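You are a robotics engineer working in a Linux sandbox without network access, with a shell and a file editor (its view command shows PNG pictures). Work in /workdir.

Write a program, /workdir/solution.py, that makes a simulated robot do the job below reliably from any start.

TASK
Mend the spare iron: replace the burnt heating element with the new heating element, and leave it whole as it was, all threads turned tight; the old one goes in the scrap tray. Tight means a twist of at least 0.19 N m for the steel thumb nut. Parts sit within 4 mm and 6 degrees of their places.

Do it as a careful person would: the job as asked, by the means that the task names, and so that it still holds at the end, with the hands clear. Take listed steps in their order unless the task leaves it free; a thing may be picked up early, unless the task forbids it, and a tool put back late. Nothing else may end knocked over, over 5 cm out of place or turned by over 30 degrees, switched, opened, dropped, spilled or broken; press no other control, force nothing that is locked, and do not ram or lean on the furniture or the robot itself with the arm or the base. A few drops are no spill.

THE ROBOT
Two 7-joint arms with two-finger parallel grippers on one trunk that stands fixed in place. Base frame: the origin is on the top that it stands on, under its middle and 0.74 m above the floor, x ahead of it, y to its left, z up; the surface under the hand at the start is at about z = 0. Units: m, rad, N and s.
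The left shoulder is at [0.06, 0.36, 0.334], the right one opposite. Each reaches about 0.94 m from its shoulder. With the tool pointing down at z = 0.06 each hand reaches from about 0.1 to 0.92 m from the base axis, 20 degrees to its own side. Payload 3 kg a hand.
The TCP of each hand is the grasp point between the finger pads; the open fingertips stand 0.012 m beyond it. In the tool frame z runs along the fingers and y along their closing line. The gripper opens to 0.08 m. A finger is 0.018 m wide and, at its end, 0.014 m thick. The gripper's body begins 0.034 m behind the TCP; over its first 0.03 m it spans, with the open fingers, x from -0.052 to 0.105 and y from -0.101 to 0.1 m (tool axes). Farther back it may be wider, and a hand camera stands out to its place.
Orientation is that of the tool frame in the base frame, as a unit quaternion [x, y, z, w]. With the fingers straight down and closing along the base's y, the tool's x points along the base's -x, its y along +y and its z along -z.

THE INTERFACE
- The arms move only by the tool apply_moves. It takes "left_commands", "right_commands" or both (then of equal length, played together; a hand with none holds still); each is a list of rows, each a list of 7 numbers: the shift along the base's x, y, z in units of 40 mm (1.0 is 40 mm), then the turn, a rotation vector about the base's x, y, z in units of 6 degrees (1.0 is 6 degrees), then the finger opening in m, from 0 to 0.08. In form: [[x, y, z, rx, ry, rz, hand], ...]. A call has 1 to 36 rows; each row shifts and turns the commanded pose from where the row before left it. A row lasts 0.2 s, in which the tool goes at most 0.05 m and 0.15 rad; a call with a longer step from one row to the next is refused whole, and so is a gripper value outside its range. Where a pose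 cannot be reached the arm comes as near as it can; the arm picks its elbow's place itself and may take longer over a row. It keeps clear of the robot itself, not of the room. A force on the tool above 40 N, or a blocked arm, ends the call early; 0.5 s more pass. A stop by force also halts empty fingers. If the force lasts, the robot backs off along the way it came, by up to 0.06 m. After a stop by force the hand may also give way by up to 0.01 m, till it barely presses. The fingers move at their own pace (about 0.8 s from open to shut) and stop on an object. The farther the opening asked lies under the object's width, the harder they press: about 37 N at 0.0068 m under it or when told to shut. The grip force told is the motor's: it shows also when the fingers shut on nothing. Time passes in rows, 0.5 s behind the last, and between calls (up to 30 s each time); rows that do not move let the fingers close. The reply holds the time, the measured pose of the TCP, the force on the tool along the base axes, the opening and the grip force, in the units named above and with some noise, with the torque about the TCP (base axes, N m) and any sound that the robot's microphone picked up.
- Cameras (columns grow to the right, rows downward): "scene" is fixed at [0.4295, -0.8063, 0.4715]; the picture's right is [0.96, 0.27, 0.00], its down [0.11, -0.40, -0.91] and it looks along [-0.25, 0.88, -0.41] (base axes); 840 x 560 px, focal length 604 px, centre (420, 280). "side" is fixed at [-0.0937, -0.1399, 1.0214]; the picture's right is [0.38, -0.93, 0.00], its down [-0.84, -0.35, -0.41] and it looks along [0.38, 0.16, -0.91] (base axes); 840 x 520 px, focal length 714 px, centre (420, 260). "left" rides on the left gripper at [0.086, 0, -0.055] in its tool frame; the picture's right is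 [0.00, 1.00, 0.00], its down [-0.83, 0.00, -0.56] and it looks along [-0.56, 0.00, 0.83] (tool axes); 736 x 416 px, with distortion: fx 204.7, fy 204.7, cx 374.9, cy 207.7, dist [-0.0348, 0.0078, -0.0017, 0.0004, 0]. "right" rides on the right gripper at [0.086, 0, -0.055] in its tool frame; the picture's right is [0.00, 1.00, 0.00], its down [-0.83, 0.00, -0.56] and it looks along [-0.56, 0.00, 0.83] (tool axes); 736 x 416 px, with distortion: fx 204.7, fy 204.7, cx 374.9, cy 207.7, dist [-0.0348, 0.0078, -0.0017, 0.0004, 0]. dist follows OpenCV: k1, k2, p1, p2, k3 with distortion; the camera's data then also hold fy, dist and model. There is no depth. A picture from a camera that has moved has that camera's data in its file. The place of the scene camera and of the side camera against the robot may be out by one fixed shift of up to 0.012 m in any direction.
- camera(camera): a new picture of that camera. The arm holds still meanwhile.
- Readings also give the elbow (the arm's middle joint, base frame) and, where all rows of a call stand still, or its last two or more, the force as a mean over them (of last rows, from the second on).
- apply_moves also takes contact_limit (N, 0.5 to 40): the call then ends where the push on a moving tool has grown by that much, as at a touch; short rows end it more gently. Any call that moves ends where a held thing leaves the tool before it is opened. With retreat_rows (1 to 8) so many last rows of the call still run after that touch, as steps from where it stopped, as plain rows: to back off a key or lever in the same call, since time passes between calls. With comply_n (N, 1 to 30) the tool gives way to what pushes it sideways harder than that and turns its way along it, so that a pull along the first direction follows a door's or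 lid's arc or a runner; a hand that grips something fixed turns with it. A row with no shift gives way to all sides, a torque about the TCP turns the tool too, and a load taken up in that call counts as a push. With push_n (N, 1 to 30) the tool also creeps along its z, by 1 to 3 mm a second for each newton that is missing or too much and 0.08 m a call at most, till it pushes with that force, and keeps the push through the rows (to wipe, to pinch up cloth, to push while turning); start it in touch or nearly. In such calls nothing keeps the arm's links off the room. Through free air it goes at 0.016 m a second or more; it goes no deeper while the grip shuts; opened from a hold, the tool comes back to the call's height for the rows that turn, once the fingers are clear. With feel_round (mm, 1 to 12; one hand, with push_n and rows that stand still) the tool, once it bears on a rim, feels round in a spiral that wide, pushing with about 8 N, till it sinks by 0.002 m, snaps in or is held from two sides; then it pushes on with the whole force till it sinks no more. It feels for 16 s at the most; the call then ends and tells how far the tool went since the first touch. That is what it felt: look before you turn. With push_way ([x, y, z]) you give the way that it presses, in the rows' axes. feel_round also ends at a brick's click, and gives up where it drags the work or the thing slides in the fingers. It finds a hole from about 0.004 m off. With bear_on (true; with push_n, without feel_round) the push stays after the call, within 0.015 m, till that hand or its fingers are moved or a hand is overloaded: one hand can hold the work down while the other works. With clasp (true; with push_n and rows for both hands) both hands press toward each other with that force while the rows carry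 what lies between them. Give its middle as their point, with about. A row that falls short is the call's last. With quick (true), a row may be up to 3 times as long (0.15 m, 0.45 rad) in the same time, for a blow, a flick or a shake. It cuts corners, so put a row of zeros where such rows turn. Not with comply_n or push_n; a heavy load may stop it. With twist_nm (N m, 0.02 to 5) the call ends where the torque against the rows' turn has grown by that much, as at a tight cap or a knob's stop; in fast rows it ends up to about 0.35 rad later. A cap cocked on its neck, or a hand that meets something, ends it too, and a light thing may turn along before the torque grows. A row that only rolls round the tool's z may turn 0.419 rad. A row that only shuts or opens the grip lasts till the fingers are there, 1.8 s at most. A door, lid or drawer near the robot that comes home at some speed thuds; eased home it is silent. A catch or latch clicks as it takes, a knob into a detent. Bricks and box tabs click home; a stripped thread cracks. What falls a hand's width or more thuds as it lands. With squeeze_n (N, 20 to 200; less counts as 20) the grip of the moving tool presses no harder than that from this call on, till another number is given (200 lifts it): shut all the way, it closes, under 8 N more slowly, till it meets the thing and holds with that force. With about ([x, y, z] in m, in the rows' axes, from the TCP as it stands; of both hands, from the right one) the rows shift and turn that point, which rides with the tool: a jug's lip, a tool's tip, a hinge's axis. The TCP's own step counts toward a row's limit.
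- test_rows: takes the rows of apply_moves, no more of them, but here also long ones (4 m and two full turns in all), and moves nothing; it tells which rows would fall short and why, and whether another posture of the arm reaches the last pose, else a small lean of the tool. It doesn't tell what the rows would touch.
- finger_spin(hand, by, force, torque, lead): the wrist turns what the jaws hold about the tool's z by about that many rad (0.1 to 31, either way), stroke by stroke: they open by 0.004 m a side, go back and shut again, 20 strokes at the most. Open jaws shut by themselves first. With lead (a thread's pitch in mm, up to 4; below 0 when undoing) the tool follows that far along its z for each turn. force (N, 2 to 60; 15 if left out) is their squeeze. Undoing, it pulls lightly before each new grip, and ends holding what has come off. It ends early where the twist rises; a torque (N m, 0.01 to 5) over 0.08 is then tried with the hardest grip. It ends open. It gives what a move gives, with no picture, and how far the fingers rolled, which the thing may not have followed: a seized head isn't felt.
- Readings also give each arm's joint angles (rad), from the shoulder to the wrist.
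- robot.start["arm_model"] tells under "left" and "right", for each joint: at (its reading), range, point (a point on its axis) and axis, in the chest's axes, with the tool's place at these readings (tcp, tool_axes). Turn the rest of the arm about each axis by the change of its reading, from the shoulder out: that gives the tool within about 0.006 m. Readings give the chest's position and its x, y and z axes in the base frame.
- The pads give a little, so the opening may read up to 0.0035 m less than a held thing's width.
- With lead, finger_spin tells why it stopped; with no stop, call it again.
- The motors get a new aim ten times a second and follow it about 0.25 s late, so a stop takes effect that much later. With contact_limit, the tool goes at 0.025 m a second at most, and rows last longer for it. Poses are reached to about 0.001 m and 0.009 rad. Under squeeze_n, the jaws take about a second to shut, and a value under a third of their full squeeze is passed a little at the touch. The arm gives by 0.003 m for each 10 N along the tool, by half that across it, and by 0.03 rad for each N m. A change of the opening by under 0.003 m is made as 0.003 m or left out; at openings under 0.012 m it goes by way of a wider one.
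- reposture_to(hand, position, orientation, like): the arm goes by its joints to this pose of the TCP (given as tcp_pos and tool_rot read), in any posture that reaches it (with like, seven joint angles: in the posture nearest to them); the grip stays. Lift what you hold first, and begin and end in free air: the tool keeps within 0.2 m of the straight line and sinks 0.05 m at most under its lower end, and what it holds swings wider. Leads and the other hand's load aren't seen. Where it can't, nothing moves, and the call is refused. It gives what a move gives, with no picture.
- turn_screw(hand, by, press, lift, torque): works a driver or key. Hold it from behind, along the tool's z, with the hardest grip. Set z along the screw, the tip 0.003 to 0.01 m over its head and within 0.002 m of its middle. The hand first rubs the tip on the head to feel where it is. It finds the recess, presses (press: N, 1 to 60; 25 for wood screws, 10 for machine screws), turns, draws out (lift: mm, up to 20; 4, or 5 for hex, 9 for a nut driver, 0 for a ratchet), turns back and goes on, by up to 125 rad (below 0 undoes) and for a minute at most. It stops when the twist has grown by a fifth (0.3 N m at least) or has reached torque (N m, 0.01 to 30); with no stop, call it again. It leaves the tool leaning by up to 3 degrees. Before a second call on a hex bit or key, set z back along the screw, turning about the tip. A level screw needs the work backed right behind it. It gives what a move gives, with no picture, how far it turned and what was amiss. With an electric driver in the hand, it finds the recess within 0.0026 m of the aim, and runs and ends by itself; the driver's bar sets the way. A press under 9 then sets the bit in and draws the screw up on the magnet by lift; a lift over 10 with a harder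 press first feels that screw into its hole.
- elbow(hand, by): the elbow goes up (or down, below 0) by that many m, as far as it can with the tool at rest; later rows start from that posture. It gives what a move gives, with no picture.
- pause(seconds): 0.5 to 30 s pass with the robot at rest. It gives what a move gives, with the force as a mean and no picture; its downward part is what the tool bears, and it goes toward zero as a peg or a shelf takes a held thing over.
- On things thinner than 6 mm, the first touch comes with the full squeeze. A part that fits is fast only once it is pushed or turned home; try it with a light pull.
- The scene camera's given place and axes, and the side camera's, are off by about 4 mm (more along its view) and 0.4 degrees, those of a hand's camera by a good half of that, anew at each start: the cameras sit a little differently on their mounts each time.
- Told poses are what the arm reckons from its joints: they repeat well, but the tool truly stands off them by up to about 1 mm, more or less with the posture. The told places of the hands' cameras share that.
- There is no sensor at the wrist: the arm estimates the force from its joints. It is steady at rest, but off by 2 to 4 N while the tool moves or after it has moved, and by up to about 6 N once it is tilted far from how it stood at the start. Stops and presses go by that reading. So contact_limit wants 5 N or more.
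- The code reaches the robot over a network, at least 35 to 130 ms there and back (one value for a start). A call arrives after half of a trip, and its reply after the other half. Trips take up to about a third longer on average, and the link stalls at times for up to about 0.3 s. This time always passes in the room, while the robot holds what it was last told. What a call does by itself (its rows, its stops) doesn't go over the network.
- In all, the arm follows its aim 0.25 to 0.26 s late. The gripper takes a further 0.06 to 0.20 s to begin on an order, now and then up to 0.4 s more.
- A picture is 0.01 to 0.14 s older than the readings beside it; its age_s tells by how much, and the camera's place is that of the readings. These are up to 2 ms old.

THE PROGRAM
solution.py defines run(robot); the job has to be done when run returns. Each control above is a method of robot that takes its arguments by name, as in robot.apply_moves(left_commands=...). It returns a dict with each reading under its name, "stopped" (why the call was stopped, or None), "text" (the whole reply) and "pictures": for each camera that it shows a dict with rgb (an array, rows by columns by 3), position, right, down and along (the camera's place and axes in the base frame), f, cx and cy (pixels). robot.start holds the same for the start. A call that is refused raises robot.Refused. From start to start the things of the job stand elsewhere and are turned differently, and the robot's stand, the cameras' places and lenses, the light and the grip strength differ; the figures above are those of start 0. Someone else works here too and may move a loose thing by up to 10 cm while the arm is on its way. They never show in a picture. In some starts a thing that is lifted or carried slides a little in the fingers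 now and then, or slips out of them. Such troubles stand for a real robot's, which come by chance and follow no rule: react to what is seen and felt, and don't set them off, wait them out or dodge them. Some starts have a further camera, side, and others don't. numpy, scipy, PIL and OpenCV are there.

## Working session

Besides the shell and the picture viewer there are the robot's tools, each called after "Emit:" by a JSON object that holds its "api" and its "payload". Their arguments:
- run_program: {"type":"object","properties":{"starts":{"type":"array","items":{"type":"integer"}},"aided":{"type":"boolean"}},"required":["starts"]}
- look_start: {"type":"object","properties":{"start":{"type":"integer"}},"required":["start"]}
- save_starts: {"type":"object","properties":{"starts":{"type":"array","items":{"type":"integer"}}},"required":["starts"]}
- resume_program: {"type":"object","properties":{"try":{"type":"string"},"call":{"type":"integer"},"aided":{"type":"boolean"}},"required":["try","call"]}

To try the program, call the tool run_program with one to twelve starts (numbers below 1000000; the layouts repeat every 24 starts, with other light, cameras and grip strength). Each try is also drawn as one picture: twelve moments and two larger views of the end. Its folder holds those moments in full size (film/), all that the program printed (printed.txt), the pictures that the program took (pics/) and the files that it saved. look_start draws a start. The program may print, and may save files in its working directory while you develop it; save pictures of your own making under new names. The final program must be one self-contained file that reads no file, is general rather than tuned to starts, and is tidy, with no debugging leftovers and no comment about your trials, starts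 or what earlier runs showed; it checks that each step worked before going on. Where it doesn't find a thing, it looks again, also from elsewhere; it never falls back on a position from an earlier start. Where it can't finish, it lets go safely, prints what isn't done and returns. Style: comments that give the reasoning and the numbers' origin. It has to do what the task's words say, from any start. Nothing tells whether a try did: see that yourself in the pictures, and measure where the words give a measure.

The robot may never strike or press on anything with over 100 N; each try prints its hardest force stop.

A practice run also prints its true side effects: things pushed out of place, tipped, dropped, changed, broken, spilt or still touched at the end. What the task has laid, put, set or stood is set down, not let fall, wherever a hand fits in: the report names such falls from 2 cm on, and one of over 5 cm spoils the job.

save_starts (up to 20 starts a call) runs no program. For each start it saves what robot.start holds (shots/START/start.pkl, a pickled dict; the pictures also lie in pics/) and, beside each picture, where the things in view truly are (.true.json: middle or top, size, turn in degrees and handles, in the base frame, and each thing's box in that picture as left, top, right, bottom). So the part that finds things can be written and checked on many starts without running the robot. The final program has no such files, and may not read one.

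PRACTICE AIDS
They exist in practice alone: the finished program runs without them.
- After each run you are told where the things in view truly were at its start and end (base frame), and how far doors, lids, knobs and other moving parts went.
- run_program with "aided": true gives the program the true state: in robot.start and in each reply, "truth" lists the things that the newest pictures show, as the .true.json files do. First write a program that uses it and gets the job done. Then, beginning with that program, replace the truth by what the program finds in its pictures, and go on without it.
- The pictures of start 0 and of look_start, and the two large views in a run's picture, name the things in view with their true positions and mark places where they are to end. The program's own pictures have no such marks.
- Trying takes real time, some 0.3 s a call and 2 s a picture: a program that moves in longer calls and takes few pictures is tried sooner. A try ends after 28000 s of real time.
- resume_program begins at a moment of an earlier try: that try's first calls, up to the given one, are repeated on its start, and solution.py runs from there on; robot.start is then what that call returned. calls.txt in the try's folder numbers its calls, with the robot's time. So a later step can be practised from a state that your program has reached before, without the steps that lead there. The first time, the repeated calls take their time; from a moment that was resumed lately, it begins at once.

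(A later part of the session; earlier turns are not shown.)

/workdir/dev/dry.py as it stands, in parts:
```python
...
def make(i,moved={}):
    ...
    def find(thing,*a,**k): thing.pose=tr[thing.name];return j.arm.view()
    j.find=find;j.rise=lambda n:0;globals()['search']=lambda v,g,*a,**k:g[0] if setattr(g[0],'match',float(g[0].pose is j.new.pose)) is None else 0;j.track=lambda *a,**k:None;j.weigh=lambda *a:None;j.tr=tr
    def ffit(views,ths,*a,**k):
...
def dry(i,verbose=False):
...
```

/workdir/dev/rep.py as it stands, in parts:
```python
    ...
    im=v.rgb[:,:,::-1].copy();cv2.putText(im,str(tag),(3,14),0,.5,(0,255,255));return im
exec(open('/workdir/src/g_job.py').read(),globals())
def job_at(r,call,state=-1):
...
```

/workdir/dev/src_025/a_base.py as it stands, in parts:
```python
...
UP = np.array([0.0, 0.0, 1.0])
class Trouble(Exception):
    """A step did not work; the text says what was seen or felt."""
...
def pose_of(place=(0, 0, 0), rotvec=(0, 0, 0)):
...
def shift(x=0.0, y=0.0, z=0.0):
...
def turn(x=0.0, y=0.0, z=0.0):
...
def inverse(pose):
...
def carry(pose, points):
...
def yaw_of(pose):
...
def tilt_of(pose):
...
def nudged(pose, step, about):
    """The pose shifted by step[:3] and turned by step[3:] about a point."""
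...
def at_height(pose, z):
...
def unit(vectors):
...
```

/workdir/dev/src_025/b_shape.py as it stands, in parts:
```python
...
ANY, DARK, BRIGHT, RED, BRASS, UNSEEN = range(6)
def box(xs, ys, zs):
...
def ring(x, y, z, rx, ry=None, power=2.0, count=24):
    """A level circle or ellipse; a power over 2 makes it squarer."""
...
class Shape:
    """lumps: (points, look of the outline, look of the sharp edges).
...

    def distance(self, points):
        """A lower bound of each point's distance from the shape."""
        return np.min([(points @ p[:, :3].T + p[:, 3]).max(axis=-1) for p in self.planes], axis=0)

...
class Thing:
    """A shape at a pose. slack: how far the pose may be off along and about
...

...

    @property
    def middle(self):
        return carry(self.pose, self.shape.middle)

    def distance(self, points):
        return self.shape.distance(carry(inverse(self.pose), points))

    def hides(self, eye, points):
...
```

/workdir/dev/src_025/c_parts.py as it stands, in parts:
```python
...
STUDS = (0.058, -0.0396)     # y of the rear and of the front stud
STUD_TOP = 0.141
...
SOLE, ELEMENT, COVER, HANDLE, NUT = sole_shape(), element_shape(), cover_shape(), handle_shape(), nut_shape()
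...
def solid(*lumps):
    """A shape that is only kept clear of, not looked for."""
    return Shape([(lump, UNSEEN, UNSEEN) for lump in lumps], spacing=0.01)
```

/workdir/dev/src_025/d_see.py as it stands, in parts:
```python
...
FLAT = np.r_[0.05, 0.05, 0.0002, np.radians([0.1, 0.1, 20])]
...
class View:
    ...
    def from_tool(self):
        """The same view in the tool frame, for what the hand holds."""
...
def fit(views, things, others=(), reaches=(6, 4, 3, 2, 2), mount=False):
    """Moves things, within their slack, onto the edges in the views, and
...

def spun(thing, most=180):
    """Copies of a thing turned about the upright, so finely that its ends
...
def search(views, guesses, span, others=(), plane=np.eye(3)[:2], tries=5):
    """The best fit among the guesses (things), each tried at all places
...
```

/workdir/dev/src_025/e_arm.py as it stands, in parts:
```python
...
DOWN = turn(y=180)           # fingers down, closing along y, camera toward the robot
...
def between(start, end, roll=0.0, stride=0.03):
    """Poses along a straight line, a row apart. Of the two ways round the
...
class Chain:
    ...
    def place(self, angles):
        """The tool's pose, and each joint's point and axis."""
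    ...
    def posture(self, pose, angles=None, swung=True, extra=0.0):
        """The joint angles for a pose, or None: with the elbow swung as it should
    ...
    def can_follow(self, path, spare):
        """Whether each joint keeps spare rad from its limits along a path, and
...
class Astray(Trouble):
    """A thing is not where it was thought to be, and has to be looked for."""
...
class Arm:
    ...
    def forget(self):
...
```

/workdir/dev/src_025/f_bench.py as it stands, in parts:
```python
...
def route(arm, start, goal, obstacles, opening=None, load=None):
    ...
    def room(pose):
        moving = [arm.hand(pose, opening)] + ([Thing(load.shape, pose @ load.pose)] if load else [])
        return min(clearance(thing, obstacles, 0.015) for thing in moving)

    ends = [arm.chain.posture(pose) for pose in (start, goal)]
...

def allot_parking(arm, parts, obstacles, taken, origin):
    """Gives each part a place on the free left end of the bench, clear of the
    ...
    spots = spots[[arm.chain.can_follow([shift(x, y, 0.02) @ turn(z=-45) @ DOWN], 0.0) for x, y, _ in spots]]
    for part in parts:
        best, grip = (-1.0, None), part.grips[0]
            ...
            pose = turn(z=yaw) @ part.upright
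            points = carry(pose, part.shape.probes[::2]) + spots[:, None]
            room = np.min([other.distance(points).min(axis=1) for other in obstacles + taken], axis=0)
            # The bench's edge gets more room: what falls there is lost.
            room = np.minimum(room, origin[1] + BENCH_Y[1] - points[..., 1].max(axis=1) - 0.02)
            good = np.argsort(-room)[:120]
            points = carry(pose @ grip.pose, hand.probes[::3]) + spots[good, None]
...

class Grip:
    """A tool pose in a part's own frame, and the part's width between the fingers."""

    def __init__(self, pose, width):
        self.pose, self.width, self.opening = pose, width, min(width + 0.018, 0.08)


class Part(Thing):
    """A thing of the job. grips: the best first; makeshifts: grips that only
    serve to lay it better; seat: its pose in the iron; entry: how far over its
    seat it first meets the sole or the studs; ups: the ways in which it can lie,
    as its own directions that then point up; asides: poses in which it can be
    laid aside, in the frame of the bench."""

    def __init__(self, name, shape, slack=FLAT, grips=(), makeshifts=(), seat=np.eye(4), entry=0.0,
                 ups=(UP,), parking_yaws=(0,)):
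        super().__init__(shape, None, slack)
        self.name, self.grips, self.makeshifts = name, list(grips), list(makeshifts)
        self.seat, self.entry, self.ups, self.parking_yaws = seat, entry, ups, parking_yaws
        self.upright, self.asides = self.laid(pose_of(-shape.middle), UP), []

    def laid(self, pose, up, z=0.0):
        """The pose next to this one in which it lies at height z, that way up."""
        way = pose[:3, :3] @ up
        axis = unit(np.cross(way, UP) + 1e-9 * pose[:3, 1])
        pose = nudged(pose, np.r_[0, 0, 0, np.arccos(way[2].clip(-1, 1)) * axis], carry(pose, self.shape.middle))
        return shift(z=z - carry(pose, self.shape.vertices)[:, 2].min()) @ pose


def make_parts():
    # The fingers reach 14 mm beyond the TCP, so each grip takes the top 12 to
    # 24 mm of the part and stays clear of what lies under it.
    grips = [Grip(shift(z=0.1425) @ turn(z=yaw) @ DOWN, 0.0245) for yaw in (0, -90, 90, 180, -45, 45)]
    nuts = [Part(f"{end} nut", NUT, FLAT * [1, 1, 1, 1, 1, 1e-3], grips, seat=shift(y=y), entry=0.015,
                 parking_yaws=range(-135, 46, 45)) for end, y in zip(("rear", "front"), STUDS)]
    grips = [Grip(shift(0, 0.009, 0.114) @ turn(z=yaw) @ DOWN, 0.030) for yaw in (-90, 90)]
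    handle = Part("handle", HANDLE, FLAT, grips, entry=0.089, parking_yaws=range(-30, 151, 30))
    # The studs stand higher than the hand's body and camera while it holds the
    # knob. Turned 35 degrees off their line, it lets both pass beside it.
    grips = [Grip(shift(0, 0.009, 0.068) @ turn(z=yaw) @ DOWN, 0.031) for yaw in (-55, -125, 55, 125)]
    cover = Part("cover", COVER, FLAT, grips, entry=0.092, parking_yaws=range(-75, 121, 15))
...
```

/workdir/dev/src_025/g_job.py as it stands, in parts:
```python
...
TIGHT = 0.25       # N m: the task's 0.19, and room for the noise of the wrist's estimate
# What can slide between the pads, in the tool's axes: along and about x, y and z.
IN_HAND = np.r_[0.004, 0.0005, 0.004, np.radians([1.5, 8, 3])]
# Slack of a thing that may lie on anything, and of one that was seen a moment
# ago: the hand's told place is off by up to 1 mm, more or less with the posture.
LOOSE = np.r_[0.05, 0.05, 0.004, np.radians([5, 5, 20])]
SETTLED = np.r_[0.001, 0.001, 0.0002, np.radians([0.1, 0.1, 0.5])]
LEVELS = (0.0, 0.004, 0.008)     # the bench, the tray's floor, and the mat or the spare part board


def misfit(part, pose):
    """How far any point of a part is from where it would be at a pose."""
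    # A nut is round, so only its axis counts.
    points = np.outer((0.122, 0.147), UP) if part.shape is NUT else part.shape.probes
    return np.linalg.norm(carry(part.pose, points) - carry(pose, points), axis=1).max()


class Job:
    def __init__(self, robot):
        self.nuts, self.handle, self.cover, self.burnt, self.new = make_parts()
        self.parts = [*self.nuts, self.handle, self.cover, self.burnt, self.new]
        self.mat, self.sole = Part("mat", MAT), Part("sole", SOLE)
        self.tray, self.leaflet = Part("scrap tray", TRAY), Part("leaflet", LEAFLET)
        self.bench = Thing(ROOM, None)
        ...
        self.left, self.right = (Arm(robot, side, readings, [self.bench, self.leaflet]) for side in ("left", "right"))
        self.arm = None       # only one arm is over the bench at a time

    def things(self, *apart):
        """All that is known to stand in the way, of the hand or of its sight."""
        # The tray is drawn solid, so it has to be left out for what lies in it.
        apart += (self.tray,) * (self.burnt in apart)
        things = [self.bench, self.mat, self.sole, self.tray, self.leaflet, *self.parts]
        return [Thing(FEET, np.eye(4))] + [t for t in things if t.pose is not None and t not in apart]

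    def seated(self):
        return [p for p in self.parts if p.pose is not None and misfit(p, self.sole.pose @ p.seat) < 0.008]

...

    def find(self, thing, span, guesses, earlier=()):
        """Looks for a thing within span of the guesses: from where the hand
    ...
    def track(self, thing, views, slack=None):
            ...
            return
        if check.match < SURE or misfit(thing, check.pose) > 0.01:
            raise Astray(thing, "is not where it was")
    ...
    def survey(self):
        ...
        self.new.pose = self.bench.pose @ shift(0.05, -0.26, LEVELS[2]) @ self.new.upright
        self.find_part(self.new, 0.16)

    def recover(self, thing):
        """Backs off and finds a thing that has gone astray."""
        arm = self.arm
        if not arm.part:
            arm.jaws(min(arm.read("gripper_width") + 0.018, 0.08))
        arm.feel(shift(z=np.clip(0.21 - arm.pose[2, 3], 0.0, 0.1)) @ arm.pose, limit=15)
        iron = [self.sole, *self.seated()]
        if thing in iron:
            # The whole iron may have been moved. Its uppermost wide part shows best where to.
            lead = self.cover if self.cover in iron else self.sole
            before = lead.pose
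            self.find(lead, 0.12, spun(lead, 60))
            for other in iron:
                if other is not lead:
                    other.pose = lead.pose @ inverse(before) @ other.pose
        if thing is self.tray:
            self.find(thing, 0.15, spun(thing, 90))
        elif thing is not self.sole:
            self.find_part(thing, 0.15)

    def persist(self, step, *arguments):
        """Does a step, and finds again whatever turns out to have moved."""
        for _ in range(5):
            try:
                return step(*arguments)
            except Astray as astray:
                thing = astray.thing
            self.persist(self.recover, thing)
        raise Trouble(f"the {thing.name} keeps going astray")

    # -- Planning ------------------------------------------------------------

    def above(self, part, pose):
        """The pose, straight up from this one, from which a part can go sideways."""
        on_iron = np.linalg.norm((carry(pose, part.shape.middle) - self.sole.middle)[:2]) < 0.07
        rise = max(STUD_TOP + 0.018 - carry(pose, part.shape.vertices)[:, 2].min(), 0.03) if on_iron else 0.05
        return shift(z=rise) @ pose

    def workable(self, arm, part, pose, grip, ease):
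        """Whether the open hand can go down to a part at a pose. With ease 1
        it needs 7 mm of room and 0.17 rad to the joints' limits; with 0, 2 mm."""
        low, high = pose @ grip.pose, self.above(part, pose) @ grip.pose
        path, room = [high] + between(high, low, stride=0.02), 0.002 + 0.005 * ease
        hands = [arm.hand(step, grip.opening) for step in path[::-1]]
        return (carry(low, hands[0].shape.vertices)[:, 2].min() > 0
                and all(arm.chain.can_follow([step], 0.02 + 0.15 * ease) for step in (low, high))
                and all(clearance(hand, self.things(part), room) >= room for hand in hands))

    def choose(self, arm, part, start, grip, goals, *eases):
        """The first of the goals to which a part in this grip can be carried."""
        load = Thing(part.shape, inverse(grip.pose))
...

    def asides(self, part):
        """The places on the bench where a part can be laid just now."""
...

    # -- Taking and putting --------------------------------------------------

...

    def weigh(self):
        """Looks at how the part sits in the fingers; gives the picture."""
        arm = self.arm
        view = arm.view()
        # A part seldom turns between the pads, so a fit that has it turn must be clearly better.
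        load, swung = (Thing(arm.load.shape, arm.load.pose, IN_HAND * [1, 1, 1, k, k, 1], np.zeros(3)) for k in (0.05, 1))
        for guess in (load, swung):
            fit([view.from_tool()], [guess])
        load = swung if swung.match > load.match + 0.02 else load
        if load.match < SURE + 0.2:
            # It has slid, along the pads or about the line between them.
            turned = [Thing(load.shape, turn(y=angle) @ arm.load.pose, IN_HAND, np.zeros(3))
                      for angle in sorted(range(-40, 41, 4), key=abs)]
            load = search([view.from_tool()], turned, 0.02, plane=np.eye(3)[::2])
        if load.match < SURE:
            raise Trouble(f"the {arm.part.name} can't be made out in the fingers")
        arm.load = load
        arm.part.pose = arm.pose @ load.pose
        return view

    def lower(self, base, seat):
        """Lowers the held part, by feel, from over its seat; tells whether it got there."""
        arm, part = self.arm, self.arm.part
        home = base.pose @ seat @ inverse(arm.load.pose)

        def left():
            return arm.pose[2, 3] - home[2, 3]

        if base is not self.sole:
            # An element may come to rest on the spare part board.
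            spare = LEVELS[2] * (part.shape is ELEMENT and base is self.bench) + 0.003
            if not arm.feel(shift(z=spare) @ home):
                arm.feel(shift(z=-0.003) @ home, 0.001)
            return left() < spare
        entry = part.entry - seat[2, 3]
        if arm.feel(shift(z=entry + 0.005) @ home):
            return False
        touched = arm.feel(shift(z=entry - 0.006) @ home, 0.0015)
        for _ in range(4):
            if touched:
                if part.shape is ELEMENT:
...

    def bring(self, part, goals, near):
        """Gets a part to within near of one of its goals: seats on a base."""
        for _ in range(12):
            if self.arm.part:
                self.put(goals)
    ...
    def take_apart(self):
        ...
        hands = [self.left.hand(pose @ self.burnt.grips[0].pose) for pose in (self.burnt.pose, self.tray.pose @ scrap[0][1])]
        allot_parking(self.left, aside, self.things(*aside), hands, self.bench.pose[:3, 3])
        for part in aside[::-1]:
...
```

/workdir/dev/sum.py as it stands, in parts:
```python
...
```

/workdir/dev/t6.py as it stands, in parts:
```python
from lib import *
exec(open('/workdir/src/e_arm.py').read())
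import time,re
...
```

```bash
cd /workdir; cat > /tmp/ed.py <<'E'
import re
def sub(f,a,b,n=1):
    p='/workdir/src/'+f;s=open(p).read();assert s.count(a)==n,(f,a[:60],s.count(a));open(p,'w').write(s.replace(a,b))
def span(f,a,z,b):
    p='/workdir/src/'+f;s=open(p).read();i=s.index(a);j=s.index(z,i) if z else len(s);open(p,'w').write(s[:i]+b+s[j:])
E
cat > /tmp/e1.py <<'E'
import sys;sys.path.insert(0,'/tmp')
from ed import *
sub('d_see.py','''def spun(thing, most=180):''','''def climb(views, thing, hops):
    """A fit may settle on the wrong edges, a few pixels from the right ones.
    So the two best fits are begun anew from ever shorter hops aside."""

    def fitted(pose):
        guess = Thing(thing.shape, pose, thing.slack, thing.pivot)
        fit(views, [guess])
        return guess

    fits = [fitted(thing.pose)]
    for scale in (1, 1, 0.5, 0.25):
        fits += [fitted(pose_of(*np.split(scale * hop, 2)) @ best.pose) for best in fits[:2] for hop in hops]
        fits.sort(key=lambda guess: -guess.match)
    return fits[0]


def spun(thing, most=180):''')
sub('c_parts.py','''    """A shape that is only kept clear of, not looked for."""
    return Shape([(lump, UNSEEN, UNSEEN) for lump in lumps], spacing=0.01)
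''','''    """A shape that is only kept clear of, not looked for."""
    return Shape([(lump, UNSEEN, UNSEEN) for lump in lumps], spacing=0.01)


# The tray is found by its outline, but only its walls are in the way.
TRAY_WALLS = solid(*(box(x * np.array([0.062, 0.065]), (-0.11, 0.11), (0.0, 0.029)) for x in (-1, 1)),
                   *(box((-0.065, 0.065), y * np.array([0.107, 0.11]), (0.0, 0.029)) for y in (-1, 1)))
''')
sub('e_arm.py','''    @property
    def flipped(self):''','''    @property
    def hold(self):
        """The grip as it was last seen to be."""
        return Grip(inverse(self.load.pose), self.grip.width)

    @property
    def flipped(self):''')
sub('f_bench.py','''        moving = [arm.hand(pose, opening)] + ([Thing(load.shape, pose @ load.pose)] if load else [])
        return min(clearance(thing, obstacles, 0.015) for thing in moving)
''','''        moving = [arm.hand(pose, opening)] + ([Thing(load.shape, pose @ load.pose)] if load else [])
        return min(min(clearance(thing, obstacles, 0.015), thing.bottom) for thing in moving)
''')
sub('b_shape.py','''    def distance(self, points):
        return self.shape.distance(carry(inverse''','''    @property
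    def bottom(self):
        return carry(self.pose, self.shape.vertices)[:, 2].min()

    def distance(self, points):
        return self.shape.distance(carry(inverse''')
span('f_bench.py','def allot_parking','    for part in parts:','''def parking_spots(arm, origin):
    """The points of the bench's free left end that the left hand can work at."""
    spots = np.array([(x, y, 0) for x in np.arange(0.0, 0.4, 0.015) for y in np.arange(0.15, 0.6, 0.015)]) + origin
    # With the tool down, the arm works well this far from its shoulder.
    spots = spots[np.abs(np.linalg.norm(spots[:, :2] - (0.06, 0.36), axis=1) - 0.525) < 0.2]
    return spots[[arm.chain.can_follow([shift(x, y, 0.02) @ turn(z=-45) @ DOWN], 0.0) for x, y, _ in spots]]


def room_at(points, obstacles, origin):
    """The room round each row of points. The bench's edge gets 20 mm more: what falls there is lost."""
    edge = origin[1] + BENCH_Y[1] - 0.02 - points[..., 1]
    return np.min([edge] + [other.distance(points) for other in obstacles], axis=(0, 2))


def allot_parking(parts, spots, obstacles, taken, origin):
    """Gives each part one of the spots, clear of the room that is taken by
    the hand later on. The biggest part chooses first."""
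''')
sub('f_bench.py','''            points = carry(pose, part.shape.probes[::2]) + spots[:, None]
            room = np.min([other.distance(points).min(axis=1) for other in obstacles + taken], axis=0)
            # The bench's edge gets more room: what falls there is lost.
            room = np.minimum(room, origin[1] + BENCH_Y[1] - points[..., 1].max(axis=1) - 0.02)
''','''            room = room_at(carry(pose, part.shape.probes[::2]) + spots[:, None], obstacles + taken, origin)
''')
span('f_bench.py','class Grip:','def make_parts','''class Grip:
    """A tool pose in a part's own frame, and the part's width between the fingers.
    slant: how far the hand leans while the part is upright."""

    def __init__(self, pose, width):
        self.pose, self.width, self.opening = pose, width, min(width + 0.018, 0.08)
        self.slant = tilt_of(pose @ DOWN)


class Part(Thing):
    """A thing of the job. grips: the best first; makeshifts: grips that only
    serve to lay it better; seat: its pose in the iron; entry: how far over its
    seat it first meets the sole or the studs; tilts: the ways in which it can
    lie, as turns about its y; asides: poses in which it can be laid aside, in
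    the frame of the bench."""

    def __init__(self, name, shape, slack=FLAT, grips=(), makeshifts=(), seat=np.eye(4), entry=0.0,
                 tilts=(0,), parking_yaws=(0,)):
        super().__init__(shape, None, slack)
        self.name, self.grips, self.makeshifts = name, list(grips), list(makeshifts)
        self.seat, self.entry, self.tilts, self.parking_yaws = seat, entry, tilts, parking_yaws
        self.upright, self.asides = self.laid(pose_of(-shape.middle), UP), []

    def laid(self, pose, up, z=0.0):
        """The pose next to this one in which it lies at height z, with its direction up on top."""
        way = pose[:3, :3] @ up
        axis = unit(np.cross(way, UP) + 1e-9 * pose[:3, 1])
        pose = nudged(pose, np.r_[0, 0, 0, np.arccos(way[2].clip(-1, 1)) * axis], carry(pose, self.shape.middle))
        return shift(z=z - Thing(self.shape, pose).bottom) @ pose

    def lyings(self, z, slack, sight=UP):
        """For each way that it can lie at height z, guesses at all yaws. They
        are moved along a line of sight, so as to look the same from there."""
        for tilt in self.tilts:
            guess = Thing(self.shape, self.laid(self.pose, carry(turn(y=tilt), UP), z), slack)
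            guess.pose = pose_of(sight * [1, 1, 0] * (guess.middle - self.middle)[2] / sight[2]) @ guess.pose
            yield spun(guess, 0 if self.shape is NUT and tilt % 180 == 0 else 180)

    def tipped(self, grip, tilt):
        """Its pose on the bench in a grip, when the hand leans so as to give it that tilt."""
        axis = unit(np.cross(grip.pose[:3, 2], UP) + [0, 1e-9, 0])
        pose = DOWN @ inverse(grip.pose)
        return self.laid(pose_of(-carry(pose, self.shape.middle)) @ pose, carry(pose_of(rotvec=np.radians(tilt) * axis), UP))


''')
span('f_bench.py','    nuts = [Part(','    # The studs stand higher','''    # A nut that has fallen may lie on both its rims, on its head's rim or upside
    # down. Near the bench the hand can lean by 30 degrees toward its camera and
    # by 50 away from it, so each of these grips can tip a nut by a quarter turn.
    makeshifts = [Grip(shift(z=z) @ turn(z=side) @ turn(y=slant) @ turn(z=yaw) @ DOWN @ shift(z=-0.007), width)
                  for slants, z, width in (((40, 62, 90), 0.137, 0.0245), ((130, 152, 180), 0.130, 0.0184))
                  for slant in slants for side in range(0, 360, 45) for yaw in (0, 180)]
    nuts = [Part(f"{end} nut", NUT, FLAT * [1, 1, 1, 1, 1, 1e-3], grips, makeshifts, shift(y=y), entry=0.015,
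                 tilts=(0, 58, 90, 180), parking_yaws=range(-135, 46, 45)) for end, y in zip(("rear", "front"), STUDS)]
    grips = [Grip(shift(0, 0.009, 0.114) @ turn(z=yaw) @ DOWN, 0.030) for yaw in (-90, 90)]
    # A handle that has fallen lies on its feet's edges and its bar, and is taken by a post.
    makeshifts = [Grip(shift(0, y, 0.074) @ turn(y=side * slant) @ turn(z=yaw) @ DOWN @ shift(z=-0.004), 0.031)
                  for slant in (68, 72, 101) for side in (1, -1) for y in STUDS for yaw in (0, 180)]
    handle = Part("handle", HANDLE, FLAT, grips, makeshifts, entry=0.089, tilts=(0, 101, -101),
                  parking_yaws=range(-30, 151, 30))
''')

f='g_job.py'
span(f,'# What can slide between','def misfit','''# What can slide between the pads, in the tool's axes: along and about x, y and
# z. Slides are looked for in hops of that kind; most go down as well.
IN_HAND = np.r_[0.004, 0.0005, 0.004, np.radians([1.5, 8, 3])]
SLIDES = [np.r_[x, 0, z, np.radians([0, lean, roll])] for z in (0, 0.004)
          for x, lean, roll in ((0, 0, 0), (0.003, 0, 0), (-0.003, 0, 0), (0, 5, 0), (0, -5, 0), (0, 0, 4), (0, 0, -4))]
SLIDES.append(np.r_[0, 0, -0.004, 0, 0, 0])
# Slack of a thing that may lie on anything, and of one that was seen a moment
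# ago: the hand's told place is off by up to 1 mm, more or less with the posture.
LOOSE = np.r_[0.05, 0.05, 0.004, np.radians([5, 5, 20])]
SETTLED = np.r_[0.001, 0.001, 0.0002, np.radians([0.1, 0.1, 0.5])]
# What a part may lie on: the bench, the tray's floor, the mat or the spare part
# board, the sole, and the cover when laid aside and when in its place.
LEVELS = (0.0, 0.004, 0.008, 0.018, 0.034, 0.052)
# How much room the hand is to have: to things and to the bench top in m, and to
# its joints' limits in rad. BARE is the last resort for what is already in hand.
AMPLE, FAIR, SCANT, BARE = (0.007, 0.001, 0.17), (0.0045, 0.0, 0.09), (0.002, 0.0, 0.02), (0.001, -0.003, 0.01)
# The bores leave the studs about 1 mm of play. A part that catches is tried
# once more as it is then seen to sit, and then one and two plays aside.
RETRIES = [np.zeros(3)] * 2 + [*ring(0, 0, 0, 0.001, count=5), *ring(0, 0, 0, -0.002, count=7)]


''')
sub(f,'''        self.arm = None       # only one arm is over the bench at a time
''','''        self.arm = None       # only one arm is over the bench at a time
        self.patience = 15    # how often a thing may go astray before the job is given up

    @functools.cached_property
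    def parking(self):
        return parking_spots(self.left, self.bench.pose[:3, 3])
''')
span(f,'        # The tray is drawn solid','    def seated','''        things = [self.bench, self.mat, self.sole, self.tray, self.leaflet, *self.parts]
        return [Thing(FEET, np.eye(4))] + [Thing(TRAY_WALLS, t.pose) if t is self.tray else t
                                           for t in things if t.pose is not None and t not in apart]

''')
span(f,'    def find(self','        if check.match < SURE or','''    def sightings(self, thing, span, guesses, earlier=()):
        """Looks for a thing within span of the guesses, and then farther afield: from where
        the hand is, then from all round. Gives each picture that shows it, and sets its pose."""
        middle = thing.middle
        for offset in (np.zeros(3), *ring(0, 0, 0, max(1.5 * span, 0.1), count=6)):
            moved = [Thing(guess.shape, pose_of(offset) @ guess.pose, guess.slack) for guess in guesses]
            for view in itertools.chain([self.arm.view()], self.outlooks(middle + offset)):
                found = search([*earlier, view], moved, span, self.things(thing))
                if found.match > SURE + 0.1:
                    thing.pose = found.pose
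                    yield view
        raise Trouble(f"the {thing.name} is nowhere to be seen")

    def find(self, thing, span, guesses, earlier=()):
        return next(self.sightings(thing, span, guesses, earlier))

    def find_part(self, part, span):
        """Finds a part that may lie any way up, on anything. A second look, from close by
        and from another side, has to bear out the first; it also tells the height."""
        guesses = [Thing(part.shape, part.pose, LOOSE)]
        guesses += [guess for z in LEVELS[1::2] for way in part.lyings(z, LOOSE) for guess in way]
        for view in self.sightings(part, span, guesses):
            yaws = sorted(range(-150, 91, 30), key=lambda yaw: abs(abs(yaw - yaw_of(self.arm.pose @ DOWN)) - 60))
            closer = self.outlooks(part.middle, part.middle[2] + np.array([0.11, 0.15, 0.2]), yaws)
            views, sight = [view, *itertools.islice(closer, 1)], part.middle - view.pose[:3, 3]
            ways = [way for z in LEVELS for slack in (FLAT, LOOSE) for way in part.lyings(z, slack, sight)]
            fits = [search(views, way, 0.01, self.things(part), tries=2)
                    for way in ways + [[Thing(part.shape, part.pose, LOOSE)]]]
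            # More freedom always fits a little better, so it has to be clearly better.
            best = max(fits, key=lambda thing: thing.match + 0.03 * (thing.slack is FLAT))
            if best.match > SURE + 0.15:
                part.pose = best.pose
                return

    def track(self, thing, views, slack=None):
        """Refits a thing to the views. The newest has to bear it out alone."""
        others = self.things(thing)
        check = Thing(thing.shape, thing.pose, thing.slack if slack is None else slack)
        fit(views[-1:], [check], others)
        if check.seen < 1500 * thing.shape.radius:     # too little of it shows to tell
            return
''')
span(f,'    def recover(','    # -- Planning','''    def recover(self, thing):
        """Backs off and finds a thing that has gone astray."""
        arm = self.arm
        if not arm.part:
            arm.jaws(min(arm.read("gripper_width") + 0.018, 0.08))
        arm.feel(shift(z=np.clip(0.21 - arm.pose[2, 3], 0.0, 0.1)) @ arm.pose, limit=15)
        iron = [self.sole, *self.seated()]
        if thing in iron:
            if arm.part:     # it would hide the iron
                self.bring(arm.part, self.asides(arm.part), 0.015)
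            # The whole iron may have been moved. Its uppermost wide part shows best where to.
            lead = self.cover if self.cover in iron else self.sole
            before = lead.pose
            self.find(lead, 0.12, spun(lead, 60))
            for other in iron:
                if other is not lead:
                    other.pose = lead.pose @ inverse(before) @ other.pose
            self.look_over(self.sole)
        if thing is self.tray:
            self.find(thing, 0.15, spun(thing, 90))
        elif thing is not self.sole:
            self.find_part(thing, 0.15)

    def persist(self, step, *arguments):
        """Does a step, and finds again whatever turns out to have moved."""
        while True:
            try:
                return step(*arguments)
            except Astray as astray:
                self.patience -= 1
                if self.patience < 0:
                    raise Trouble(f"{astray}, after too many mishaps") from None
                thing = astray.thing
            self.persist(self.recover, thing)

''')
span(f,'    def workable(','    def choose(','''    def workable(self, arm, part, pose, grip, ease):
        """Whether the open hand can go down to a part at a pose, with that much room."""
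        room, floor, spare = ease
        low = pose @ grip.pose
        if arm.hand(low, grip.opening).bottom < floor:
            return False
        high = self.above(part, pose) @ grip.pose
        return (all(arm.chain.can_follow([step], spare) for step in (low, high))
                and all(clearance(arm.hand(step, grip.opening), self.things(part), room) >= room
                        for step in [low] + between(low, high, stride=0.02)))

''')
span(f,'    def asides(','    # -- Taking and putting','''    def asides(self, part, seats=None):
        """The places on the bench where a part can be laid just now."""
        return [(self.bench, seat) for seat in (part.asides if seats is None else seats)
                if clearance(Thing(part.shape, self.bench.pose @ seat), self.things(part)) > 0.003]

    def free_spots(self, part):
        """The five roomiest spots of the parking that lie 5 cm apart, at all yaws."""
        origin, spots = self.bench.pose[:3, 3], []
        room = room_at(self.parking[:, None] + 0.01 * UP, [self.tray, *self.things(part)], origin)
        for spot in self.parking[np.argsort(-room)]:
            if all(np.linalg.norm(spot - other) > 0.05 for other in spots):
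                spots.append(spot)
        return [pose_of(spot - origin) @ turn(z=yaw) for spot in spots[:5] for yaw in range(-180, 180, 45)]

    def stopovers(self, part, grip, goals):
        """Places where a part in this grip can be laid, for a better grip to take it on."""
        base, seat = goals[0]
        better = [(arm, other) for arm in (self.left, self.right) for other in part.grips
                  if self.workable(arm, part, base.pose @ seat, other, SCANT)]

        def useful(seat):
            pose = self.bench.pose @ seat
            return misfit(part, pose) > 0.02 and any(self.workable(arm, part, pose, other, FAIR) for arm, other in better)

        seats = [seat for seat in part.asides if useful(seat)]
        if part.shape is not ELEMENT:
            # A fallen part is stood up in stages, each with a less slanting grip than the last.
            better += [(self.left, other) for other in part.makeshifts if other.slant < grip.slant - 15]
            for tilt in (tilt for tilt in part.tilts if tilt >= 0 and abs(grip.slant - tilt) < 75):
                lying = part.tipped(grip, tilt)
                spots = [spot for spot in self.free_spots(part) if useful(spot @ lying)]
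                # Where the hand can't lean all the way, the part's weight does the rest.
                for short in np.sign(grip.slant - tilt) * np.array([0, 8, 12, 16]):
                    seats += [spot @ part.tipped(grip, tilt + short) for spot in spots]
        return self.asides(part, seats)

    def plan(self, part, goals):
        """An arm and a grip with which a part can be both taken and put."""
        for direct in (True, False):
            grips = part.grips if direct else part.grips + part.makeshifts
            for grip, ease, arm in itertools.product(grips, (AMPLE, SCANT), (self.left, self.right)):
                high = self.above(part, part.pose) @ grip.pose
                if (self.workable(arm, part, part.pose, grip, ease)
                        and route(arm, READY[arm.side], high, self.things(), grip.opening)
                        and self.choose(arm, part, high, grip, goals if direct else self.stopovers(part, grip, goals), ease)):
                    return arm, grip
        raise Trouble(f"neither hand can take the {part.name} where it lies")

''')
span(f,'    def weigh(','    def bring(','''    def weigh(self):
        """Looks at how the part sits in the fingers; gives the picture."""
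        arm = self.arm
        view = arm.view()
        inside, shape, before = [view.from_tool()], arm.load.shape, arm.load.pose
        still = Thing(shape, before, IN_HAND * [1, 1, 1, 0.05, 0.05, 1], np.zeros(3))
        fit(inside, [still])
        turned = [Thing(shape, turn(y=angle) @ before, IN_HAND, np.zeros(3)) for angle in sorted(range(-40, 41, 4), key=abs)]
        slid = climb(inside, turned[0], SLIDES)
        if slid.match < SURE + 0.25:
            far = climb(inside, search(inside, turned, 0.02, plane=np.eye(3)[::2]), SLIDES)
            slid = far if far.match > slid.match else slid
        # Of so many fits one is always a little better, so it has to be clearly better.
        load = slid if slid.match > still.match + 0.05 else still
        if load.match < SURE:
            raise Trouble(f"the {arm.part.name} can't be made out in the fingers")
        arm.load = load
        arm.part.pose = arm.pose @ load.pose
        return view

    def set_down(self, goal):
        """Lowers the held part till it touches; tells whether that was where it should."""
        arm = self.arm
        home = goal @ inverse(arm.load.pose)
        # An element may come to rest on the spare part board.
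        spare = LEVELS[2] * (arm.part is self.new) + 0.003
        if not arm.feel(shift(z=spare) @ home):
            arm.feel(shift(z=-0.003) @ home, 0.001)
        return arm.pose[2, 3] < home[2, 3] + spare + 0.001

    def slip_on(self, seat):
        """Lowers the held part into the iron; tells whether its grip let it get there.
        It is never pressed while it catches: that would twist it in the fingers."""
        arm, part, goal = self.arm, self.arm.part, self.sole.pose @ seat
        entry = part.entry - seat[2, 3]
        # The height to go to, the stride, and the touch. It goes slowly past the studs' tips
        # and the shoulders 15 mm under them, and at the end. On the studs it rubs a little.
        stages = ((entry + 0.008, 0.005, 6), (max(entry - 0.019, -0.001), 0.001, 6), (0.008, 0.004, 9), (-0.001, 0.001, 9))

        def left():
            return arm.pose[2, 3] - (goal @ inverse(arm.load.pose))[2, 3]

        for aside in RETRIES:
            for rise, stride, limit in stages:
                if left() > rise + 0.003:
                    self.weigh()
                    home = pose_of(aside) @ goal @ inverse(arm.load.pose)
                    arm.move(at_height(home, arm.pose[2, 3]))
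                    if not self.workable(arm, part, goal, arm.hold, BARE):
                        return False
                    if arm.feel(shift(z=rise) @ home, stride, limit):
                        break
            if left() < 0.002:
                return True
            arm.move(shift(z=0.005) @ arm.pose)
        arm.move(at_height(arm.pose, (self.above(part, goal) @ arm.hold.pose)[2, 3]), stride=0.012)
        raise Astray(self.sole, f"does not take the {part.name}")

    def put(self, goals):
        """Carries the held part to one of its goals, or else to a stopover, and lets go once it rests there."""
        arm, part, grip = self.arm, self.arm.part, self.arm.hold
        direct = arm.grip in part.grips and self.choose(arm, part, arm.pose, grip, goals, AMPLE, SCANT, BARE)
        choice = direct or self.choose(arm, part, arm.pose, grip, self.stopovers(part, grip, goals), AMPLE, SCANT, BARE)
        if not choice:
            raise Trouble(f"the {part.name} can't be set down as it sits in the fingers")
        base, seat = choice
        self.travel(self.above(part, base.pose @ seat) @ grip.pose)
        arm.prepare(base.pose @ seat @ grip.pose)
        view = self.weigh()
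        if base is self.sole and self.cover in self.seated():
            self.track(self.cover, [view], SETTLED)
        if base is not self.bench:
            self.track(base, [view], SETTLED)
        goal = base.pose @ seat
        if not self.workable(arm, part, goal, arm.hold, BARE):
            return     # it has slid on the way, so the place has to be chosen anew
        high = self.above(part, goal) @ arm.hold.pose
        arm.move(high)
        if not (self.slip_on(seat) if base is self.sole else self.set_down(goal)):
            arm.move(at_height(arm.pose, high[2, 3]), stride=0.012)
            self.weigh()
            return
        arm.forget()
        arm.jaws(grip.opening)
        # From under the handle's bar, a finger can only come out backwards.
        arm.move(arm.pose @ shift(z=-0.05) if part is self.handle else shift(z=0.04) @ arm.pose)
        part.pose = goal
        if direct and not (base is self.bench and part is self.new):
            self.track(part, [arm.view()])
        else:
            self.find_part(part, 0.03)

''')
sub(f,'''        for _ in range(12):
            if self.arm.part:''','''        for _ in range(16):
            if self.arm.part:''')
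sub(f,'''        allot_parking(self.left, aside, self.things(*aside), hands, self.bench.pose[:3, 3])''','''        allot_parking(aside, self.parking, self.things(*aside), hands + [self.tray], self.bench.pose[:3, 3])''')
sub(f,'''        rise = max(STUD_TOP + 0.018 - carry(pose, part.shape.vertices)[:, 2].min(), 0.03) if on_iron else 0.05''','''        rise = max(STUD_TOP + 0.018 - Thing(part.shape, pose).bottom, 0.03) if on_iron else 0.05''')
E
python3 /tmp/e1.py
cp /tmp/ed.py dev/ed.py; sh dev/build.sh final
```

```text
1606 solution.py
```

```bash
cd /workdir; cat > /tmp/e2.py <<'E'
import sys;sys.path.insert(0,'/tmp')
from ed import *
f='g_job.py'
sub(f,'''    def set_down(self, goal):''','''    def set_down(self, base, seat):''')
sub(f,'''        home = goal @ inverse(arm.load.pose)
        # An element may come to rest on the spare part board.
        spare = LEVELS[2] * (arm.part is self.new) + 0.003''','''        home = base.pose @ seat @ inverse(arm.load.pose)
        # An element may come to rest on the spare part board.
        spare = LEVELS[2] * (arm.part.shape is ELEMENT and base is self.bench) + 0.003''')
sub(f,'self.set_down(goal)','self.set_down(base, seat)')
sub(f,'''        if direct and not (base is self.bench and part is self.new):
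            self.track(part, [arm.view()])
        else:
            self.find_part(part, 0.03)''','''        if direct:
            self.track(part, [arm.view()])
        else:
            self.find_part(part)''')
sub(f,'def find_part(self, part, span):','def find_part(self, part):')
sub(f,'self.sightings(part, span, guesses)','self.sightings(part, 0.15, guesses)')
sub(f,'self.find_part(self.new, 0.16)','self.find_part(self.new)')
sub(f,'self.find_part(thing, 0.15)','self.find_part(thing)')
sub(f,'max(1.5 * span, 0.1)','1.5 * span')
sub('f_bench.py','''DOWN @ shift(z=-0.007), width)
                  for slants, z, width in (((40, 62, 90), 0.137, 0.0245), ((130, 152, 180), 0.130, 0.0184))
''','''DOWN @ shift(z=-0.007), 0.0245)
                  for slants, z in (((40, 62, 90), 0.137), ((130, 152, 180), 0.130))
''')
p='/workdir/dev/dry.py';s=open(p).read()
s=s.replace("    j.find=find;","""    def find_part(part):
        if part.name in tr: part.pose=tr.pop(part.name);return
        t=tilt_of(part.pose);up=part.pose[2,:3]
        if part.shape is NUT: part.pose=part.pose@turn(z=np.degrees(np.arctan2(up[1],up[0])));up=part.pose[2,:3]
        up=max((carry(turn(y=a),UP) for a in part.tilts),key=lambda u:u@up)
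        part.pose=part.laid(part.pose,up);j.out.append(f'[{t:.0f}>{tilt_of(part.pose):.0f}]')
    j.find_part=find_part;j.find=find;""")
open(p,'w').write(s)
E
python3 /tmp/e2.py; python3 dev/sum.py 2>/dev/null | head -3; cd dev; export OMP_NUM_THREADS=1; (V=1 timeout 560 python3 dry.py 0 1 2 3 4 5 6 7 8 9 10 11 > d1.txt 2>&1 &  V=1 timeout 560 python3 dry.py 12 13 14 15 16 17 18 19 20 21 22 23 > d2.txt 2>&1; wait); cut -c1-210 d1.txt d2.txt
```

```text
0 cover 0.235,-0.047@-90 | el 0.257,-0.294,0.019@140 | board 0.291,-0.321@-92 | tray 0.274,0.247@-108 | leaf 0.516,-0.062@-89
1 cover 0.235,-0.097@-90 | el 0.334,-0.340,0.019@-74 | board 0.302,-0.354@-87 | tray 0.246,0.166@-86 | leaf 0.527,-0.103@-90
2 cover 0.285,-0.047@-90 | el 0.346,-0.301,0.019@67 | board 0.322,-0.309@-98 | tray 0.343,0.261@-111 | leaf 0.585,-0.050@-90
0 r:l0 f:l0 h:l0 c:l0 b:l0 n:r5(9s) [0>0] n:l0 c:l0 h:l0 f:l0 f:l0 r:l0 r:l0 f:l0 ok cpu 37 el 38 rp 7 low 10 joint 0.01 room [3, 1, 49, 56] spin 2.0
1 r:l0 f:l0 h:l0 c:l0 b:l0 n:l0 c:l0 h:l0 f:l0 f:l0 r:l0 r:l0 f:l0 ok cpu 21 el 31 rp 3 low 10 joint 0.07 room [0, 0, 23, 23] spin 1.8
2 r:l0 f:l0 h:l0 c:l0 b:l0 n:r19 [0>0] n:l0 c:l0 h:l0 f:l0 f:l0 r:l0 r:l0 f:l0 ok cpu 26 el 25 rp 7 low 10 joint 0.04 room [0, 4, 46, 30] spin 2.0
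3 r:l0 f:l0 h:l0 c:l0 b:l0 n:r0 c:l0 h:l0 f:l0 f:l0 r:l0 r:l0 f:l0 ok cpu 21 el 35 rp 7 low 10 joint 0.06 room [0, 1, 23, 41] spin 2.0
4 r:l0 f:l1 h:l0 c:l0 b:l0 n:r0 c:l0 h:l0 f:l1 f:l0 r:l0 r:l0 f:l0 ok cpu 19 el 26 rp 7 low 10 joint 0.05 room [1, 4, 49, 33] spin 2.0
5 r:l0 f:l0 h:l0 c:l0 b:l0 n:r0 c:l0 h:l0 f:l0 f:l0 r:l0 r:l0 f:l0 ok cpu 23 el 37 rp 7 low 10 joint 0.07 room [1, 0, 31, 27] spin 2.0
6 r:l0 f:l0 h:l0 c:l0 b:l0 n:r0 c:l0 h:l0 f:l0 f:l0 r:l0 r:l0 f:l0 ok cpu 25 el 34 rp 7 low 8 joint 0.06 room [0, 3, 45, 40] spin 1.8
7 r:l0 f:l0 h:l0 c:l0 b:l0 n:r10 [0>0] n:r0 c:l0 h:l0 f:l0 f:l0 r:l0 r:l0 f:l0 ok cpu 27 el 38 rp 7 low 10 joint 0.01 room [0, 0, 1, 30] spin 2.0
8 r:l0 f:l0 h:l0 c:l0 b:l0 n:r0 c:l0 h:l0 f:l0 f:l0 r:l0 r:l0 f:l0 ok cpu 20 el 38 rp 7 low 10 joint 0.02 room [1, 0, 23, 25] spin 2.0
9 r:l0 f:l0 h:l0 c:l0 b:l0 n:r16(4s) [0>0] n:r0 c:l0 h:l0 f:l0 f:l0 r:l0 r:l0 f:l0 ok cpu 27 el 41 rp 7 low 10 joint 0.01 room [0, 1, 23, 40] spin 2.0
10 r:l0 f:l0 h:l0 c:l0 b:l0 n:l0 c:l0 h:l0 f:l0 f:l0 r:l0 r:l0 f:l0 ok cpu 20 el 37 rp 3 low 10 joint 0.06 room [1, 0, 23, 34] spin 2.0
11 r:l0 f:l0 h:l0 c:l0 b:l0 n:r0 c:l0 h:l0 f:l0 f:l0 r:l0 r:l0 f:l0 ok cpu 20 el 42 rp 7 low 10 joint 0.04 room [4, -1, 23, 41] spin 1.9
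12 r:l0 f:l0 h:l0 c:l0 b:l0 n:r0 c:l0 h:l0 f:l0 f:l0 r:l0 r:l0 f:l0 ok cpu 22 el 28 rp 7 low 10 joint 0.06 room [0, 2, 49, 41] spin 2.0
13 r:l0 f:l0 h:l0 c:l0 b:l0 n:l0 c:l0 h:l0 f:l0 f:l0 r:l0 r:l0 f:l0 ok cpu 18 el 31 rp 3 low 10 joint 0.10 room [2, 0, 26, 37] spin 2.0
14 r:l0 f:l0 h:l0 c:l0 b:l0 n:l0 c:l0 h:l0 f:l0 f:l0 r:l0 r:l0 f:l0 ok cpu 22 el 28 rp 3 low 10 joint 0.08 room [1, 0, 9, 11] spin 2.0
15 r:l0 f:l0 h:l0 c:l0 b:l0 n:r0 c:l0 h:l0 f:l0 f:l0 r:l0 r:l0 f:l0 ok cpu 29 el 32 rp 7 low 10 joint 0.03 room [1, 3, 46, 13] spin 1.8
16 r:l0 f:l0 h:l0 c:l0 b:l0 n:r0 c:l0 h:l0 f:l0 f:l0 r:l0 r:l0 f:l0 ok cpu 23 el 35 rp 7 low 8 joint 0.05 room [2, 3, 45, 62] spin 2.0
17 r:l0 f:l0 h:l0 c:l0 b:l0 n:r16 [0>0] n:l0 c:l0 h:l0 f:l0 f:l0 r:l0 r:l0 f:l0 ok cpu 24 el 35 rp 7 low 10 joint 0.01 room [0, 1, 46, 34] spin 2.0
18 r:l0 f:l0 h:l0 c:l0 b:l0 n:r0 c:l0 h:l0 f:l0 f:l0 r:l0 r:l0 f:l0 ok cpu 22 el 35 rp 7 low 10 joint 0.02 room [0, 2, 75, 13] spin 2.0
19 r:l0 f:l0 h:l0 c:l0 b:l0 n:r0 c:l0 h:l0 f:l0 f:l0 r:l0 r:l0 f:l0 ok cpu 19 el 25 rp 7 low 10 joint 0.05 room [0, 4, 49, 9] spin 2.0
20 r:l0 f:l0 h:l0 c:l0 b:l0 n:r1 [0>0] n:r0 c:l0 h:l0 f:l0 f:l0 r:l0 r:l0 f:l0 ok cpu 28 el 39 rp 7 low 10 joint 0.04 room [1, 1, 30, 44] spin 2.0
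21 r:l0 f:l0 h:l0 c:l0 b:l0 n:r2(4s) c:l0 h:l0 f:l0 f:l0 r:l0 r:l0 f:l0 ok cpu 29 el 38 rp 7 low 10 joint 0.01 room [0, 1, 49, 7] spin 1.8
22 r:l0 f:l0 h:l0 c:l0 b:l0 n:r1(5s) [0>0] n:r0 c:l0 h:l0 f:l0 f:l0 r:l0 r:l0 f:l0 ok cpu 31 el 32 rp 7 low 10 joint -0.00 room [0, 1, 30, 46] spin 1.8
23 r:l0 f:l0 h:l0 c:l0 b:l0 n:r0 c:l0 h:l0 f:l0 f:l0 r:l0 r:l0 f:l0 ok cpu 22 el 31 rp 7 low 10 joint 0.07 room [0, 1, 30, 48] spin 2.0
```

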